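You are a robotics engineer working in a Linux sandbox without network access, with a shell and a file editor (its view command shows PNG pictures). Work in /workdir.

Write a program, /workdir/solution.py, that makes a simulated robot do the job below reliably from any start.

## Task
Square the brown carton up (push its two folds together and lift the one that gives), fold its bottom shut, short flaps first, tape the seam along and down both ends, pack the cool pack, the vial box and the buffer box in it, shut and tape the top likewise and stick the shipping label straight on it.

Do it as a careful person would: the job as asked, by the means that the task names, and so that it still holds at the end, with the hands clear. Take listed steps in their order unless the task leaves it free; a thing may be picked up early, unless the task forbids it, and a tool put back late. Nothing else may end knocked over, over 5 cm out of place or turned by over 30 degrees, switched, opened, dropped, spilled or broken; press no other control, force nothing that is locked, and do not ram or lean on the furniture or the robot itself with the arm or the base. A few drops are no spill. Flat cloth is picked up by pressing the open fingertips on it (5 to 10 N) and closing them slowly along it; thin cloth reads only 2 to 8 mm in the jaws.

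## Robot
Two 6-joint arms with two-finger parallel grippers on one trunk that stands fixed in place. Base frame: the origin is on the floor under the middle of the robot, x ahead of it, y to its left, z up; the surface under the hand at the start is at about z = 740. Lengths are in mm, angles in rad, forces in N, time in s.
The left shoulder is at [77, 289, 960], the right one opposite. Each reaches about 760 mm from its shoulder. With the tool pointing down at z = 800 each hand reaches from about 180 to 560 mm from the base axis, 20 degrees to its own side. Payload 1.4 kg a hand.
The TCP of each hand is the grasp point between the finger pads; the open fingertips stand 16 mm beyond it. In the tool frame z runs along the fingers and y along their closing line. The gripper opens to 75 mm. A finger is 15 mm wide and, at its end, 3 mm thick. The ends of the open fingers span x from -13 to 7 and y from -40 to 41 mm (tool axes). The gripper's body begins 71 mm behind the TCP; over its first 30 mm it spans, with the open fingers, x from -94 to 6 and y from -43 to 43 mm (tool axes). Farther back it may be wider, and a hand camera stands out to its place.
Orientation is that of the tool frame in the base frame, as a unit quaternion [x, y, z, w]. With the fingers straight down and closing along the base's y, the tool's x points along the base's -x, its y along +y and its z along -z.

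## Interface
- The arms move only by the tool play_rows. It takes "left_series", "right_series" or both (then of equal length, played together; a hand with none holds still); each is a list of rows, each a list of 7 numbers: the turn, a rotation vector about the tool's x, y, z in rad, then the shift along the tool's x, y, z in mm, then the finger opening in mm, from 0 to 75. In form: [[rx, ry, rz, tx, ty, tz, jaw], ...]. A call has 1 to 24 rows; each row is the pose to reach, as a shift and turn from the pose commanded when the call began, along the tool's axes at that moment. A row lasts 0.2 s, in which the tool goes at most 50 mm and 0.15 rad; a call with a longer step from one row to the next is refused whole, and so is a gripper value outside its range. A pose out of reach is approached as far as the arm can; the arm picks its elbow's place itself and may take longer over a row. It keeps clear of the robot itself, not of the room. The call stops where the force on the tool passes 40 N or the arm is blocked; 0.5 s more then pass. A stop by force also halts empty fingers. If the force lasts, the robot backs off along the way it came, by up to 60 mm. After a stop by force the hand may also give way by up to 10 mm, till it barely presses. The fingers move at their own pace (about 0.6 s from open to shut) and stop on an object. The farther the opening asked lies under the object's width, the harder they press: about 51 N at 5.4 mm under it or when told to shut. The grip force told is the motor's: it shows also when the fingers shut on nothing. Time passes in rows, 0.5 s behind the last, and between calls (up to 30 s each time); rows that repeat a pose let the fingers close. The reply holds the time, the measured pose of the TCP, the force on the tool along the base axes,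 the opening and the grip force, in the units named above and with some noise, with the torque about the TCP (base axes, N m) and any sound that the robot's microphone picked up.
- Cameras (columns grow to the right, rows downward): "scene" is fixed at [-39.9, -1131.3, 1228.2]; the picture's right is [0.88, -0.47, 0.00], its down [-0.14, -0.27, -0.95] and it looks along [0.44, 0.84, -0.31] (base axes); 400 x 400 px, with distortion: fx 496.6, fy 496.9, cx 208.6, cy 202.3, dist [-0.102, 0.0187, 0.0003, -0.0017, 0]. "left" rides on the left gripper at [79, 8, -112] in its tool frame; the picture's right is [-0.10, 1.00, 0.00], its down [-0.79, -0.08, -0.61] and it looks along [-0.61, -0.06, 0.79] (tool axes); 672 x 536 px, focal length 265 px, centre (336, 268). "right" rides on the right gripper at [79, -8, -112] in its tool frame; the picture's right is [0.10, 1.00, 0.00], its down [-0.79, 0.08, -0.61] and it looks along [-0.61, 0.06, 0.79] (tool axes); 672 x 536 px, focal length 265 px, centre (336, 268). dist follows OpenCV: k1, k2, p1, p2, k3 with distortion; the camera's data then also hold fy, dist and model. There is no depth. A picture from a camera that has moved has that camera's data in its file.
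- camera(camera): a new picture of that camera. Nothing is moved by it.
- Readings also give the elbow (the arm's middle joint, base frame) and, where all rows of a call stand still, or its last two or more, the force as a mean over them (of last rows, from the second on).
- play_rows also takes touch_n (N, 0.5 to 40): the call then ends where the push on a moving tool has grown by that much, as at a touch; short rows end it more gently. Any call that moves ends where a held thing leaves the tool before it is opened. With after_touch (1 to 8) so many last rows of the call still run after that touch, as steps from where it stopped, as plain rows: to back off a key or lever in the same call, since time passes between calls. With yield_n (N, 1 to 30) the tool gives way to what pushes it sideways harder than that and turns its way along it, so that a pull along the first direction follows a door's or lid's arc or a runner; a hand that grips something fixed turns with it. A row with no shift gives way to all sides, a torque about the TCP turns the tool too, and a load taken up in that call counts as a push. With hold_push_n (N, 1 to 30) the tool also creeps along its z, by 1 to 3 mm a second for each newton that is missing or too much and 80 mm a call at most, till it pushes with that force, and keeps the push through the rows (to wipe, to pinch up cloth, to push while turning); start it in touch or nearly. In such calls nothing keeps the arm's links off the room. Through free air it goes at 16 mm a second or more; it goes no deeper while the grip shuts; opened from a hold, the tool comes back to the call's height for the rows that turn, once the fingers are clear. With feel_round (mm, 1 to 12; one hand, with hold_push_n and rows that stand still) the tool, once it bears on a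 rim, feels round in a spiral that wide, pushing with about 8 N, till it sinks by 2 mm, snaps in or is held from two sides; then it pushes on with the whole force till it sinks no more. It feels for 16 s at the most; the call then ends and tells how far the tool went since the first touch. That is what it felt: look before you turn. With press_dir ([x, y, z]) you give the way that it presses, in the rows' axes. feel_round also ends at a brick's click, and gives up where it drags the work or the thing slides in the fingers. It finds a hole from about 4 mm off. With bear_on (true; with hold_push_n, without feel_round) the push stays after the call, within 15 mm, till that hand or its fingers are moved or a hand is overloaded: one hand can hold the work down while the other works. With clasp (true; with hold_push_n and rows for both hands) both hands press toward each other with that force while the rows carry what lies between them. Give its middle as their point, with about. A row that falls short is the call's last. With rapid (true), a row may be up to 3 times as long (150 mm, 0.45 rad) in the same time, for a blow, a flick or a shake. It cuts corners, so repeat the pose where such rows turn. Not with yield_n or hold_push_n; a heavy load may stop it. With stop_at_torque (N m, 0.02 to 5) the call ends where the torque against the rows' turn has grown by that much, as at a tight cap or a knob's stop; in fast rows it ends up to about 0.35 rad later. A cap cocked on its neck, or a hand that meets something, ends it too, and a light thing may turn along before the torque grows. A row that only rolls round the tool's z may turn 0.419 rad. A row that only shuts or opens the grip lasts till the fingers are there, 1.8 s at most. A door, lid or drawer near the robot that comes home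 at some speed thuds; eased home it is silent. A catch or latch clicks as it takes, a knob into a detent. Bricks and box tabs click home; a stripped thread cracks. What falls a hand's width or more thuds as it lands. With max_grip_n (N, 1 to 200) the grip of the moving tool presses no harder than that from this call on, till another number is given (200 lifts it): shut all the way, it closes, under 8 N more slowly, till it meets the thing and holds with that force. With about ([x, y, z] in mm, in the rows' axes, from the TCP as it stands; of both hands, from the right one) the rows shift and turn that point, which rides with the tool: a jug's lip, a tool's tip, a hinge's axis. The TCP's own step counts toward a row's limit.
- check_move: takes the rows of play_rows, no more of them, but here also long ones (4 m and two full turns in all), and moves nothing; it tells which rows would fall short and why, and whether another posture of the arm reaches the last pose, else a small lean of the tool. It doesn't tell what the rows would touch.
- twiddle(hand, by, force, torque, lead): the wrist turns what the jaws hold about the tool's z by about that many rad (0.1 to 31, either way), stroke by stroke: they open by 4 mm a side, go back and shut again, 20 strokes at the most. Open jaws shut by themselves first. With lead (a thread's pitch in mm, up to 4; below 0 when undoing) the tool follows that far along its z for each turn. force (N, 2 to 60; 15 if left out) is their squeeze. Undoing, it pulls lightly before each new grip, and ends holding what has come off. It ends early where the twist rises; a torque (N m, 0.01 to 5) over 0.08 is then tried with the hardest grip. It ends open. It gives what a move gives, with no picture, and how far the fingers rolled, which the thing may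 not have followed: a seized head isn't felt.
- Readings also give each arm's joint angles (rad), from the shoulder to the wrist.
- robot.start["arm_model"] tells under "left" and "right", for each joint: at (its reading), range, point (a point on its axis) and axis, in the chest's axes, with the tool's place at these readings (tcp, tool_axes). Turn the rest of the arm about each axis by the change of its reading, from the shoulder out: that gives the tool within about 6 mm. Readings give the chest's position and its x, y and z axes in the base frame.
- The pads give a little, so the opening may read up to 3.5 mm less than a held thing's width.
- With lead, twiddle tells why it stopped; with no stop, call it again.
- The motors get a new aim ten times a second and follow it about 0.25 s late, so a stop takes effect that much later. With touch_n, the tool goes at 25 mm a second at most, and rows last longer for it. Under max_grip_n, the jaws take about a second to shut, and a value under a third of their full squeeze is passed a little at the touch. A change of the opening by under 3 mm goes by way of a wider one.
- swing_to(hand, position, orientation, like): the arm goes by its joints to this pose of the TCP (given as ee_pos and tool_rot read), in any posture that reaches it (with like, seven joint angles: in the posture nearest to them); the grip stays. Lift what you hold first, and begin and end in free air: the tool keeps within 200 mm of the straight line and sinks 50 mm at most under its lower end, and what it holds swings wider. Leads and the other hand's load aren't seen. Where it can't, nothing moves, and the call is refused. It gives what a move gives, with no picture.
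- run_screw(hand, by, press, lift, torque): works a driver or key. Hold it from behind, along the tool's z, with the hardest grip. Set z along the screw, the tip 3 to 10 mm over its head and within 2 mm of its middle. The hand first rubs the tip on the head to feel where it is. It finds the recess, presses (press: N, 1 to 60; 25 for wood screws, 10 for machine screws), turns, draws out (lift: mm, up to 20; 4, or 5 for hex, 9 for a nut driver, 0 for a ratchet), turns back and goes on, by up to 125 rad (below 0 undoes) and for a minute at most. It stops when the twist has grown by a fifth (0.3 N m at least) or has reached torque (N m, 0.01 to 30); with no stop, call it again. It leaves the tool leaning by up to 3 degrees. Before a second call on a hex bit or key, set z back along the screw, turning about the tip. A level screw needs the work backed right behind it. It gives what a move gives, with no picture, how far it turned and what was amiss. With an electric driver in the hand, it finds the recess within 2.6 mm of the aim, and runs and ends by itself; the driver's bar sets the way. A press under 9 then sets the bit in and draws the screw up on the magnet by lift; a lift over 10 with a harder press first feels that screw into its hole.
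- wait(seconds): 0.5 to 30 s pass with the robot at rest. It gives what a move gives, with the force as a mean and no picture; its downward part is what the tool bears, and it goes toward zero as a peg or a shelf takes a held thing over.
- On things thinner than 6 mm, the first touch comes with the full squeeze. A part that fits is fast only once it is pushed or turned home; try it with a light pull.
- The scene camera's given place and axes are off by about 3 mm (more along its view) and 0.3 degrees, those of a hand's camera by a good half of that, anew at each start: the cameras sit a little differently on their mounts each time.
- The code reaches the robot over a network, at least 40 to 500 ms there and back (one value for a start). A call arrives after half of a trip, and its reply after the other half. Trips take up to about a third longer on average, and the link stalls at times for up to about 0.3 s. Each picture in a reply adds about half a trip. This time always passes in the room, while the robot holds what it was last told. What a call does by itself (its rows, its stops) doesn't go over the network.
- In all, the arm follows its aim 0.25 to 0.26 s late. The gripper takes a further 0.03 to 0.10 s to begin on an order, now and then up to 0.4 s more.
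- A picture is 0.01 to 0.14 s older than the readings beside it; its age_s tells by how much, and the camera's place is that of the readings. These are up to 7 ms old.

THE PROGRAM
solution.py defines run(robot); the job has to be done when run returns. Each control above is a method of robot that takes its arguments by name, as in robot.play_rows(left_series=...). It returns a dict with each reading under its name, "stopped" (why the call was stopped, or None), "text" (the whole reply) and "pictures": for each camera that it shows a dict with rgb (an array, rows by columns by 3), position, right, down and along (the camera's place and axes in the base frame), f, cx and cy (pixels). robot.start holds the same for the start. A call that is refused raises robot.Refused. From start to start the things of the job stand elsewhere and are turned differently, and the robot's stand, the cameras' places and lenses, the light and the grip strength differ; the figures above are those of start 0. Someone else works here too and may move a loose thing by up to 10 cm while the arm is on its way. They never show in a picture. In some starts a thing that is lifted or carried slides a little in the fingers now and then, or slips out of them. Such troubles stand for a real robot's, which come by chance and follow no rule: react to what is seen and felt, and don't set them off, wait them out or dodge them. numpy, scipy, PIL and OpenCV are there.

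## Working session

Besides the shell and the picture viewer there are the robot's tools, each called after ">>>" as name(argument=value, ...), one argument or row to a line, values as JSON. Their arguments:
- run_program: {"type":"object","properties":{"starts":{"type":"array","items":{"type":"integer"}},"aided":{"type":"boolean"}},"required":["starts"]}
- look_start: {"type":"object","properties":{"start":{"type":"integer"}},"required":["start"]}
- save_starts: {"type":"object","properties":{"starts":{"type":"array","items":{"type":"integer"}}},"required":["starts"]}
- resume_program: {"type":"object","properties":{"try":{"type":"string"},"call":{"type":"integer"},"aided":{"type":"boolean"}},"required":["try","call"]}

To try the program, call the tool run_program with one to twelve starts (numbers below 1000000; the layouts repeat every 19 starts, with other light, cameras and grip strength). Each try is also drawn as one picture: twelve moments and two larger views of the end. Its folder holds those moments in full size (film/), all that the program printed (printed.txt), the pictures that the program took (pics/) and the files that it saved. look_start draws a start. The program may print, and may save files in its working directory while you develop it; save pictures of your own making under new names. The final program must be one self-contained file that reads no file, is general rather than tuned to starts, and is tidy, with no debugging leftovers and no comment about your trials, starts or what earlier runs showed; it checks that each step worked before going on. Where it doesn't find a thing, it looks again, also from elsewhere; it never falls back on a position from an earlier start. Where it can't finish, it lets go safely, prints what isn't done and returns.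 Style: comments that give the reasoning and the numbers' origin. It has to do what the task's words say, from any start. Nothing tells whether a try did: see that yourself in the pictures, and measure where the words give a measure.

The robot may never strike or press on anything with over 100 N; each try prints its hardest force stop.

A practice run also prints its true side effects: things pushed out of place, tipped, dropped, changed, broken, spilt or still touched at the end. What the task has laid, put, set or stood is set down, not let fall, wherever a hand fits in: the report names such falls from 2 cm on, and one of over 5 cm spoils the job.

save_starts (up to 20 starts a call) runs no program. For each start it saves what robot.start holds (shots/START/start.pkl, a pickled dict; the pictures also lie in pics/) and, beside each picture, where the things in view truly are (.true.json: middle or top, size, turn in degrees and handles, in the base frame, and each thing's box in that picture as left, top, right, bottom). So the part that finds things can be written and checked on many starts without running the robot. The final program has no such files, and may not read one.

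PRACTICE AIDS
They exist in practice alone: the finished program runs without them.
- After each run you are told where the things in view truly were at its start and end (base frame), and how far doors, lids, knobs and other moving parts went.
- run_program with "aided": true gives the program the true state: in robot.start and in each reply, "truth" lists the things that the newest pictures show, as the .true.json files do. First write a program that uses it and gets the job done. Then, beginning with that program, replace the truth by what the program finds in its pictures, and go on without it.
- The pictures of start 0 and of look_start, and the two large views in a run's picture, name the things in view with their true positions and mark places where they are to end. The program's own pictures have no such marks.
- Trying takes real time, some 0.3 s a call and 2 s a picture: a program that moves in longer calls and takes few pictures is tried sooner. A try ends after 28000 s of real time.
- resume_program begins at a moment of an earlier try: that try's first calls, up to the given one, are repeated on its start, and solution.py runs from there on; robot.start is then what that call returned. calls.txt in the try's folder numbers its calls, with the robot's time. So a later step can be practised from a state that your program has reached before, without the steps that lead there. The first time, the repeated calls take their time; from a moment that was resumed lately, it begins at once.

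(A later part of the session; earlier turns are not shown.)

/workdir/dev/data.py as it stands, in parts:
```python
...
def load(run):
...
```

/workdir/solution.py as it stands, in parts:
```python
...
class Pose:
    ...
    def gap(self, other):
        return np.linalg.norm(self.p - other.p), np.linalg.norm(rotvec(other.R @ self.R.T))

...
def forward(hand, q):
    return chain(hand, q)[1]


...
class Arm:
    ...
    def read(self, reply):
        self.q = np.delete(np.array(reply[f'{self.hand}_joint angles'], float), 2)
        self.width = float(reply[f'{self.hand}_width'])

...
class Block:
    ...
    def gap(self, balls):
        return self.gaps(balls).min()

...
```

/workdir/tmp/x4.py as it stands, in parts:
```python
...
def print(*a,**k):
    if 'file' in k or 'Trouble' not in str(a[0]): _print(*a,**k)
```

>>> run_program(
  starts=[121,120,63,131,129],
  aided=true,
)

```text
start 121: the program ran to its end; ended at 1354 s after 720 calls; force stops 0; side effects: none; picture: runs/087_start121/film.png
truly, at the start (base frame, mm): brown carton middle [415.0, 75.0, 742.0], turned -90.0 degrees; cool pack middle [554.0, 380.0, 752.0], turned 157.0 degrees; brown carton inside top [370.0, 75.0, 818.0], turned -90.0 degrees; vial box middle [370.0, 260.0, 760.0], turned -2.0 degrees; buffer box middle [502.0, 255.0, 758.0], turned -47.0 degrees; shipping label middle [600.0, -225.0, 815.0], turned -90.0 degrees; brown carton back bottom flap middle [326.0, -75.0, 751.0], turned to 0.0 degrees (shut 90.0, open 0.0); brown carton back wall middle [415.0, -75.0, 751.0], turned to 178.0 degrees (shut 90.0, open 0.0); brown carton front bottom flap middle [326.0, 75.0, 742.0], turned to 0.0 degrees (shut 90.0, open 0.0); brown carton left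 bottom flap middle [330.0, 110.0, 748.0], turned to 0.0 degrees (shut 90.0, open 0.0); brown carton left wall middle [415.0, 110.0, 748.0], turned to 2.0 degrees (shut 90.0, open 0.0); brown carton back top flap middle [504.0, -75.0, 751.0], turned to 0.0 degrees (shut 90.0, open 0.0); brown carton front top flap middle [504.0, 75.0, 742.0], turned to 0.0 degrees (shut 90.0, open 0.0); brown carton left top flap middle [500.0, 110.0, 748.0], turned to 0.0 degrees (shut 90.0, open 0.0); red tape gun middle [439.0, -351.0, 769.0], turned 10.0 degrees; label feeder middle [626.0, -225.0, 777.0], turned -90.0 degrees
truly, at the end (base frame, mm): brown carton middle [442.0, 24.0, 792.0], turned -87.0 degrees; shipping label middle [326.0, 23.0, 845.0], turned 3.0 degrees; red tape gun middle [449.0, -353.0, 769.0], turned 9.0 degrees; brown carton left wall middle [360.0, 132.0, 792.0], turned to 89.5 degrees (shut 90.0, open 0.0); brown carton left top flap middle [362.0, 94.0, 839.0], turned to 89.8 degrees (shut 90.0, open 0.0); brown carton right wall middle [370.0, -92.0, 792.0], turned to 89.5 degrees (shut 90.0, open 0.0); brown carton right top flap middle [368.0, -54.0, 839.0], turned to 89.8 degrees (shut 90.0, open 0.0); rotor bucket middle [575.0, -650.0, 784.0], turned -95.0 degrees; brown carton back top flap middle [327.0, 18.0, 843.0], turned to 90.0 degrees (shut 90.0, open 0.0); label feeder middle [626.0, -225.0, 777.0], turned -90.0 degrees; brown carton front top flap middle [404.0, 22.0, 843.0], turned to 90.2 degrees (shut 90.0, open 0.0)
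truly, parts that move: brown carton back bottom flap turns from 90 (shut) to 0 (open) degrees: 0 at the start, -0.8 to 90.8 on the way, 90 at the end; brown carton back wall turns from 90 (shut) to 0 (open) degrees: 178 at the start, 45 to 178 on the way, 90.5 at the end; brown carton front bottom flap turns from 90 (shut) to 0 (open) degrees: 0 at the start, 0 to 90.7 on the way, 90 at the end; brown carton left bottom flap turns from 90 (shut) to 0 (open) degrees: 0 at the start, 0 to 147.2 on the way, 89.7 at the end; brown carton left wall turns from 90 (shut) to 0 (open) degrees: 2 at the start, 2 to 135 on the way, 89.5 at the end; brown carton back top flap turns from 90 (shut) to 0 (open) degrees: 0 at the start, -1.4 to 90.4 on the way, 90 at the end; brown carton front top flap turns from 90 (shut) to 0 (open) degrees: 0 at the start, -1.4 to 90.3 on the way, 90.2 at the end; brown carton left top flap turns from 90 (shut) to 0 (open) degrees: 0 at the start, 0 to 101.7 on the way, 89.8 at the end
The carton is packed, taped and labelled.

start 120: the program ran to its end; ended at 354 s after 187 calls; force stops 0; side effects: none; picture: runs/087_start120/film.png
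truly, at the start (base frame, mm): brown carton middle [365.0, -142.0, 742.0], turned -105.0 degrees; cool pack middle [276.0, 215.0, 752.0], turned 59.0 degrees; brown carton inside top [321.0, -131.0, 818.0], turned -105.0 degrees; vial box middle [282.0, 71.0, 760.0], turned 60.0 degrees; buffer box middle [427.0, 134.0, 758.0], turned 61.0 degrees; shipping label middle [538.0, -436.0, 815.0], turned -101.0 degrees; brown carton back wall middle [327.0, -288.0, 751.0], turned to 178.0 degrees (shut 90.0, open 0.0); brown carton left bottom flap middle [291.0, -87.0, 748.0], turned to 0.0 degrees (shut 90.0, open 0.0); brown carton back bottom flap middle [241.0, -265.0, 751.0], turned to 0.0 degrees (shut 90.0, open 0.0); brown carton back top flap middle [413.0, -310.0, 751.0], turned to 0.0 degrees (shut 90.0, open 0.0); brown carton front bottom flap middle [279.0, -120.0, 742.0], turned to 0.0 degrees (shut 90.0, open 0.0); brown carton left wall middle [373.0, -108.0, 748.0], turned to 2.0 degrees (shut 90.0, open 0.0); brown carton front top flap middle [451.0, -165.0, 742.0], turned to 0.0 degrees (shut 90.0, open 0.0); brown carton left top flap middle [456.0, -130.0, 748.0], turned to 0.0 degrees (shut 90.0, open 0.0); red tape gun middle [337.0, -520.0, 769.0], turned 0.0 degrees; label feeder middle [563.0, -441.0, 777.0], turned -101.0 degrees
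truly, at the end (base frame, mm): brown carton middle [361.0, -1.0, 742.0], turned -88.0 degrees; cool pack middle [276.0, 215.0, 752.0], turned 59.0 degrees; vial box middle [276.0, -436.0, 760.0], turned 0.0 degrees; buffer box middle [500.0, 231.0, 758.0], turned -90.0 degrees; shipping label middle [538.0, -436.0, 815.0], turned -101.0 degrees; brown carton back wall middle [361.0, 1.0, 895.0], turned to 89.0 degrees (shut 90.0, open 0.0); brown carton back bottom flap middle [272.0, -1.0, 895.0], turned to 0.0 degrees (shut 90.0, open 0.0); brown carton left wall middle [358.0, 112.0, 819.0], turned to 91.0 degrees (shut 90.0, open 0.0); brown carton left bottom flap middle [273.0, 109.0, 819.0], turned to 0.0 degrees (shut 90.0, open 0.0); brown carton right wall middle [364.0, -112.0, 819.0], turned to 91.0 degrees (shut 90.0, open 0.0); brown carton right bottom flap middle [279.0, -114.0, 819.0], turned to 0.0 degrees (shut 90.0, open 0.0); brown carton back top flap middle [450.0, 4.0, 895.0], turned to 0.0 degrees (shut 90.0, open 0.0); brown carton left top flap middle [443.0, 114.0, 819.0], turned to 0.0 degrees (shut 90.0, open 0.0); brown carton right top flap middle [449.0, -109.0, 819.0], turned to -0.0 degrees (shut 90.0, open 0.0); brown carton front bottom flap middle [272.0, -4.0, 742.0], turned to 0.1 degrees (shut 90.0, open 0.0); brown carton front top flap middle [450.0, 1.0, 742.0], turned to 0.1 degrees (shut 90.0, open 0.0)
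truly, parts that move: brown carton back wall turns from 90 (shut) to 0 (open) degrees: 178 at the start, 45 to 178 on the way, 89 at the end; brown carton left bottom flap turns from 90 (shut) to 0 (open) degrees: 0 at the start, 0 to 0 on the way, 0 at the end; brown carton back bottom flap turns from 90 (shut) to 0 (open) degrees: 0 at the start, 0 to 0 on the way, 0 at the end; brown carton back top flap turns from 90 (shut) to 0 (open) degrees: 0 at the start, 0 to 0 on the way, 0 at the end; brown carton front bottom flap turns from 90 (shut) to 0 (open) degrees: 0 at the start, 0 to 0.1 on the way, 0.1 at the end; brown carton left wall turns from 90 (shut) to 0 (open) degrees: 2 at the start, 2 to 135 on the way, 91 at the end; brown carton front top flap turns from 90 (shut) to 0 (open) degrees: 0 at the start, 0 to 0.1 on the way, 0.1 at the end; brown carton left top flap turns from 90 (shut) to 0 (open) degrees: 0 at the start, 0 to 0 on the way, 0 at the end
dev stop

start 63: the program ran to its end; ended at 337 s after 185 calls; force stops 0; side effects: none; picture: runs/087_start63/film.png
truly, at the start (base frame, mm): brown carton middle [365.0, -142.0, 742.0], turned -105.0 degrees; cool pack middle [276.0, 215.0, 752.0], turned 59.0 degrees; brown carton inside top [321.0, -131.0, 818.0], turned -105.0 degrees; vial box middle [282.0, 71.0, 760.0], turned 60.0 degrees; buffer box middle [427.0, 134.0, 758.0], turned 61.0 degrees; shipping label middle [538.0, -436.0, 815.0], turned -101.0 degrees; brown carton back top flap middle [413.0, -310.0, 751.0], turned to 0.0 degrees (shut 90.0, open 0.0); brown carton back wall middle [327.0, -288.0, 751.0], turned to 178.0 degrees (shut 90.0, open 0.0); brown carton back bottom flap middle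 [241.0, -265.0, 751.0], turned to 0.0 degrees (shut 90.0, open 0.0); brown carton front top flap middle [451.0, -165.0, 742.0], turned to 0.0 degrees (shut 90.0, open 0.0); brown carton left top flap middle [456.0, -130.0, 748.0], turned to 0.0 degrees (shut 90.0, open 0.0); brown carton left wall middle [373.0, -108.0, 748.0], turned to 2.0 degrees (shut 90.0, open 0.0); brown carton front bottom flap middle [279.0, -120.0, 742.0], turned to 0.0 degrees (shut 90.0, open 0.0); brown carton left bottom flap middle [291.0, -87.0, 748.0], turned to 0.0 degrees (shut 90.0, open 0.0); red tape gun middle [337.0, -520.0, 769.0], turned 0.0 degrees; label feeder middle [563.0, -441.0, 777.0], turned -101.0 degrees
truly, at the end (base frame, mm): cool pack middle [276.0, 215.0, 752.0], turned 59.0 degrees; vial box middle [268.0, -436.0, 760.0], turned 0.0 degrees; buffer box middle [500.0, 232.0, 758.0], turned -90.0 degrees; shipping label middle [538.0, -436.0, 815.0], turned -101.0 degrees; brown carton back wall middle [361.0, 9.0, 895.0], turned to 89.4 degrees (shut 90.0, open 0.0); brown carton back bottom flap middle [273.0, 8.0, 895.0], turned to 0.0 degrees (shut 90.0, open 0.0); brown carton left wall middle [360.0, 120.0, 819.0], turned to 90.6 degrees (shut 90.0, open 0.0); brown carton right wall middle [363.0, -104.0, 819.0], turned to 90.6 degrees (shut 90.0, open 0.0); brown carton left bottom flap middle [275.0, 119.0, 819.0], turned to 0.0 degrees (shut 90.0, open 0.0); brown carton back top flap middle [450.0, 11.0, 895.0], turned to 0.0 degrees (shut 90.0, open 0.0); brown carton right bottom flap middle [278.0, -105.0, 819.0], turned to 0.0 degrees (shut 90.0, open 0.0); brown carton left top flap middle [445.0, 121.0, 819.0], turned to 0.0 degrees (shut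 90.0, open 0.0); brown carton right top flap middle [448.0, -102.0, 819.0], turned to -0.0 degrees (shut 90.0, open 0.0); brown carton front bottom flap middle [273.0, 6.0, 742.0], turned to 0.1 degrees (shut 90.0, open 0.0); brown carton front top flap middle [450.0, 9.0, 742.0], turned to 0.1 degrees (shut 90.0, open 0.0); leaflet middle [640.0, -85.0, 873.0], turned -98.0 degrees
truly, parts that move: brown carton back top flap turns from 90 (shut) to 0 (open) degrees: 0 at the start, 0 to 0 on the way, 0 at the end; brown carton back wall turns from 90 (shut) to 0 (open) degrees: 178 at the start, 45 to 178 on the way, 89.4 at the end; brown carton back bottom flap turns from 90 (shut) to 0 (open) degrees: 0 at the start, 0 to 0 on the way, 0 at the end; brown carton front top flap turns from 90 (shut) to 0 (open) degrees: 0 at the start, 0 to 0.1 on the way, 0.1 at the end; brown carton left top flap turns from 90 (shut) to 0 (open) degrees: 0 at the start, 0 to 0 on the way, 0 at the end; brown carton left wall turns from 90 (shut) to 0 (open) degrees: 2 at the start, 2 to 135 on the way, 90.6 at the end; brown carton front bottom flap turns from 90 (shut) to 0 (open) degrees: 0 at the start, 0 to 0.1 on the way, 0.1 at the end; brown carton left bottom flap turns from 90 (shut) to 0 (open) degrees: 0 at the start, 0 to 0 on the way, 0 at the end
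dev stop

start 131: the program ran to its end; ended at 389 s after 218 calls; force stops 0; side effects: none; picture: runs/087_start131/film.png
truly, at the start (base frame, mm): brown carton middle [393.0, -149.0, 742.0], turned -77.0 degrees; cool pack middle [232.0, 78.0, 752.0], turned 159.0 degrees; brown carton inside top [350.0, -159.0, 818.0], turned -77.0 degrees; vial box middle [474.0, 169.0, 760.0], turned 21.0 degrees; buffer box middle [362.0, 43.0, 758.0], turned -100.0 degrees; shipping label middle [538.0, -459.0, 815.0], turned -87.0 degrees; brown carton back bottom flap middle [340.0, -315.0, 751.0], turned to 0.0 degrees (shut 90.0, open 0.0); brown carton right bottom flap middle [352.0, -348.0, 744.0], turned to -0.0 degrees (shut 90.0, open 0.0); brown carton back wall middle [427.0, -295.0, 751.0], turned to 178.0 degrees (shut 90.0, open 0.0); brown carton left bottom flap middle [302.0, -134.0, 748.0], turned to 0.0 degrees (shut 90.0, open 0.0); brown carton front bottom flap middle [307.0, -169.0, 742.0], turned to 0.0 degrees (shut 90.0, open 0.0); brown carton left wall middle [385.0, -115.0, 748.0], turned to 2.0 degrees (shut 90.0, open 0.0); brown carton right wall middle [435.0, -329.0, 744.0], turned to 2.0 degrees (shut 90.0, open 0.0); brown carton left top flap middle [468.0, -95.0, 748.0], turned to 0.0 degrees (shut 90.0, open 0.0); brown carton back top flap middle [514.0, -275.0, 751.0], turned to 0.0 degrees (shut 90.0, open 0.0); brown carton front top flap middle [480.0, -129.0, 742.0], turned to 0.0 degrees (shut 90.0, open 0.0)
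truly, at the end (base frame, mm): brown carton middle [380.0, 6.0, 742.0], turned -89.0 degrees; cool pack middle [276.0, -450.0, 752.0], turned 135.0 degrees; vial box middle [541.0, 238.0, 760.0], turned 45.0 degrees; buffer box middle [307.0, 241.0, 758.0], turned -89.0 degrees; shipping label middle [538.0, -459.0, 815.0], turned -87.0 degrees; brown carton back wall middle [380.0, 8.0, 895.0], turned to 89.4 degrees (shut 90.0, open 0.0); brown carton back bottom flap middle [291.0, 5.0, 895.0], turned to 0.0 degrees (shut 90.0, open 0.0); brown carton left wall middle [377.0, 119.0, 819.0], turned to 90.6 degrees (shut 90.0, open 0.0); brown carton left bottom flap middle [292.0, 117.0, 819.0], turned to 0.0 degrees (shut 90.0, open 0.0); brown carton back top flap middle [468.0, 10.0, 895.0], turned to 0.0 degrees (shut 90.0, open 0.0); brown carton right wall middle [382.0, -105.0, 819.0], turned to 90.6 degrees (shut 90.0, open 0.0); brown carton right bottom flap middle [297.0, -107.0, 819.0], turned to 0.0 degrees (shut 90.0, open 0.0); brown carton left top flap middle [462.0, 121.0, 819.0], turned to 0.0 degrees (shut 90.0, open 0.0); brown carton right top flap middle [467.0, -103.0, 819.0], turned to -0.0 degrees (shut 90.0, open 0.0); brown carton front bottom flap middle [291.0, 4.0, 742.0], turned to 0.1 degrees (shut 90.0, open 0.0); brown carton front top flap middle [468.0, 8.0, 742.0], turned to 0.1 degrees (shut 90.0, open 0.0)
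truly, parts that move: brown carton back bottom flap turns from 90 (shut) to 0 (open) degrees: 0 at the start, 0 to 0 on the way, 0 at the end; brown carton right bottom flap turns from 90 (shut) to 0 (open) degrees: -0 at the start, -0 to -0 on the way, 0 at the end; brown carton back wall turns from 90 (shut) to 0 (open) degrees: 178 at the start, 45 to 178 on the way, 89.4 at the end; brown carton left bottom flap turns from 90 (shut) to 0 (open) degrees: 0 at the start, 0 to 0 on the way, 0 at the end; brown carton front bottom flap turns from 90 (shut) to 0 (open) degrees: 0 at the start, 0 to 0.1 on the way, 0.1 at the end; brown carton left wall turns from 90 (shut) to 0 (open) degrees: 2 at the start, 2 to 135 on the way, 90.6 at the end; brown carton right wall turns from 90 (shut) to 0 (open) degrees: 2 at the start, 2 to 135 on the way, 90.6 at the end; brown carton left top flap turns from 90 (shut) to 0 (open) degrees: 0 at the start, 0 to 0 on the way, 0 at the end
dev stop

start 129: the program ran to its end; ended at 422 s after 185 calls; force stops 0; side effects: none; picture: runs/087_start129/film.png
truly, at the start (base frame, mm): brown carton middle [372.0, -136.0, 742.0], turned -69.0 degrees; cool pack middle [387.0, 201.0, 752.0], turned -125.0 degrees; brown carton inside top [330.0, -152.0, 818.0], turned -69.0 degrees; vial box middle [321.0, 57.0, 760.0], turned -23.0 degrees; buffer box middle [508.0, 124.0, 758.0], turned 127.0 degrees; shipping label middle [568.0, -421.0, 815.0], turned -88.0 degrees; brown carton back bottom flap middle [342.0, -308.0, 751.0], turned to 0.0 degrees (shut 90.0, open 0.0); brown carton front bottom flap middle [289.0, -167.0, 742.0], turned to 0.0 degrees (shut 90.0, open 0.0); brown carton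 right bottom flap middle [359.0, -339.0, 744.0], turned to -0.0 degrees (shut 90.0, open 0.0); brown carton back wall middle [425.0, -276.0, 751.0], turned to 178.0 degrees (shut 90.0, open 0.0); brown carton left bottom flap middle [280.0, -133.0, 748.0], turned to 0.0 degrees (shut 90.0, open 0.0); brown carton left wall middle [359.0, -103.0, 748.0], turned to 2.0 degrees (shut 90.0, open 0.0); brown carton back top flap middle [508.0, -244.0, 751.0], turned to 0.0 degrees (shut 90.0, open 0.0); brown carton front top flap middle [455.0, -104.0, 742.0], turned to 0.0 degrees (shut 90.0, open 0.0); brown carton left top flap middle [439.0, -73.0, 748.0], turned to 0.0 degrees (shut 90.0, open 0.0); label feeder middle [594.0, -420.0, 777.0], turned -88.0 degrees
truly, at the end (base frame, mm): brown carton middle [378.0, -5.0, 742.0], turned -88.0 degrees; vial box middle [560.0, 239.0, 760.0], turned 91.0 degrees; shipping label middle [568.0, -421.0, 815.0], turned -88.0 degrees; brown carton back wall middle [377.0, -2.0, 895.0], turned to 88.8 degrees (shut 90.0, open 0.0); brown carton back bottom flap middle [289.0, -6.0, 895.0], turned to 0.0 degrees (shut 90.0, open 0.0); brown carton left wall middle [373.0, 108.0, 819.0], turned to 91.2 degrees (shut 90.0, open 0.0); brown carton right wall middle [382.0, -116.0, 819.0], turned to 91.2 degrees (shut 90.0, open 0.0); brown carton left bottom flap middle [288.0, 105.0, 819.0], turned to 0.0 degrees (shut 90.0, open 0.0); brown carton back top flap middle [466.0, 1.0, 895.0], turned to 0.0 degrees (shut 90.0, open 0.0); brown carton right bottom flap middle [297.0, -119.0, 819.0], turned to 0.0 degrees (shut 90.0, open 0.0); brown carton left top flap middle [458.0, 111.0, 819.0], turned to 0.0 degrees (shut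 90.0, open 0.0); brown carton right top flap middle [467.0, -112.0, 819.0], turned to -0.0 degrees (shut 90.0, open 0.0); brown carton front bottom flap middle [289.0, -9.0, 742.0], turned to 0.1 degrees (shut 90.0, open 0.0); brown carton front top flap middle [466.0, -2.0, 742.0], turned to 0.1 degrees (shut 90.0, open 0.0); red tape gun middle [326.0, -468.0, 769.0], turned 55.0 degrees; leaflet middle [689.0, -69.0, 873.0], turned -93.0 degrees
truly, parts that move: brown carton back bottom flap turns from 90 (shut) to 0 (open) degrees: 0 at the start, 0 to 0 on the way, 0 at the end; brown carton front bottom flap turns from 90 (shut) to 0 (open) degrees: 0 at the start, 0 to 0.1 on the way, 0.1 at the end; brown carton right bottom flap turns from 90 (shut) to 0 (open) degrees: -0 at the start, -0 to -0 on the way, 0 at the end; brown carton back wall turns from 90 (shut) to 0 (open) degrees: 178 at the start, 45 to 178 on the way, 88.8 at the end; brown carton left bottom flap turns from 90 (shut) to 0 (open) degrees: 0 at the start, 0 to 0 on the way, 0 at the end; brown carton left wall turns from 90 (shut) to 0 (open) degrees: 2 at the start, 2 to 135 on the way, 91.2 at the end; brown carton back top flap turns from 90 (shut) to 0 (open) degrees: 0 at the start, 0 to 0 on the way, 0 at the end; brown carton front top flap turns from 90 (shut) to 0 (open) degrees: 0 at the start, 0 to 0.1 on the way, 0.1 at the end
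dev stop
```

```bash
cd /workdir && cp bak/solution_086.py solution.py; grep "FAILED\|pick False\|STOPPED" runs/087_start*/log.txt | cut -c1-160; grep "put  right" runs/087_start{120,63,131}/log.txt | cut -c1-100; python3 - <<'E'
import pickle,numpy as np
exec(open('/workdir/dev/rv.py').read())
C=pickle.load(open('/workdir/runs/087_start121/calls.pkl','rb'))
L=open('/workdir/runs/087_start121/log.txt').read().splitlines()
n0=[int(l.split()[0][1:]) for l in L if '> clasp' in l][0]
for n,r,g in C:
    if n0<=n<=n0+9:
        o=[]
        for h in('left','right'):
            q=np.delete(r[h+'_joint angles'],2); o.append('%s miss %.1f F%s dq%s'%(h[0],forward(h,q).gap(forward(h,g[h][0]))[0],np.round(r[h+'_ft_force']),np.round(1000*(g[h][0]-q)).astype(int)))
        print(n,*o)
E
sed -n 205,232p runs/086_start121/calls.txt | awk '{printf "%s:%s:%s ",$1,$2,substr($4,1,4)}'
```

```text
runs/087_start120/log.txt:#83 t162  > put  right [ 274. -440.  740.]@0 72.0
runs/087_start120/log.txt:#136 t250  > put  right [ 325. -595.  740.]@55 60.0
runs/087_start63/log.txt:#82 t155  > put  right [ 274. -440.  740.]@0 72.0
runs/087_start63/log.txt:#133 t237  > put  right [ 325. -595.  740.]@55 60.0
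runs/087_start131/log.txt:#78 t151  > put  right [ 274. -452.  740.]@135 75.0
runs/087_start131/log.txt:#145 t256  > put  right [ 395. -448.  740.]@70 60.0
164 l miss 59.1 F[-1.  1.  2.] dq[  287   -58  -394   742   371 -1676] r miss 62.6 F[0. 0. 1.] dq[  192   -48  -415   805   297 -1783]
165 l miss 38.9 F[0. 2. 2.] dq[  220  -223  -388   835   278 -1282] r miss 29.1 F[-0. -1.  3.] dq[  149  -234  -409   911   237 -1387]
168 l miss 92.3 F[1. 1. 3.] dq[ -68 -477  -43  595  -52  -90] r miss 92.5 F[-1. -2.  3.] dq[ -64 -495  -36  567  -54  -64]
169 l miss 1.2 F[-2.  1. -4.] dq[-3  0  0  6  1  0] r miss 1.8 F[-2. -1.  4.] dq[-2 -6  6  8  0 -7]
170 l miss 1.0 F[-0.  0. -1.] dq[-3 -2  0  6  1  0] r miss 1.5 F[ 1.  1. -4.] dq[2 4 0 1 0 5]
171 l miss 8.0 F[-0. 14.  2.] dq[-29 -19  -9  95 -38 -53] r miss 8.0 F[ -2. -15.   2.] dq[-28 -10  -1  60 -42 -33]
172 l miss 60.1 F[-8. 10.  0.] dq[  -52  -101   998 -2382   -32   -75] r miss 67.8 F[-5. -8. -0.] dq[   98  -138  1048 -2536    60   104]
205:365.0:came 206:370.4:play 207:370.5:came 208:373.2:play 209:373.3:came 210:375.9:play 211:376.1:came 212:378.7:play 213:378.8:came 214:383.6:play 215:387.6:play 216:387.7:came 217:387.9:came 218:390.2:play 219:391.2:play 220:392.2:play 221:393.2:play 222:395.3:play 223:400.8:play 224:403.6:play 225:405.1:play 226:410.4:play 227:414.5:play 228:414.6:came 229:414.8:came 230:416.2:play 231:416.3:came 232:416.5:came 
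```

```bash
cd /workdir && cat src/*.py > solution.py && python3 -m py_compile solution.py && diff solution.py bak/solution_086.py; wc -l solution.py; ls
```

```text
2627,2628d2626
<     # The fingers need room on both sides of the gun's handle.
<     keep_out = np.vstack([keep_out] + [placed(body.things[Gun.name].frame @ grip, hand_balls(OPEN)) for grip in (CARRY, GRIP)])
3028 solution.py
__pycache__
bak
dev
old
pics
runs
shots
solution.py
src
start0
tmp
```

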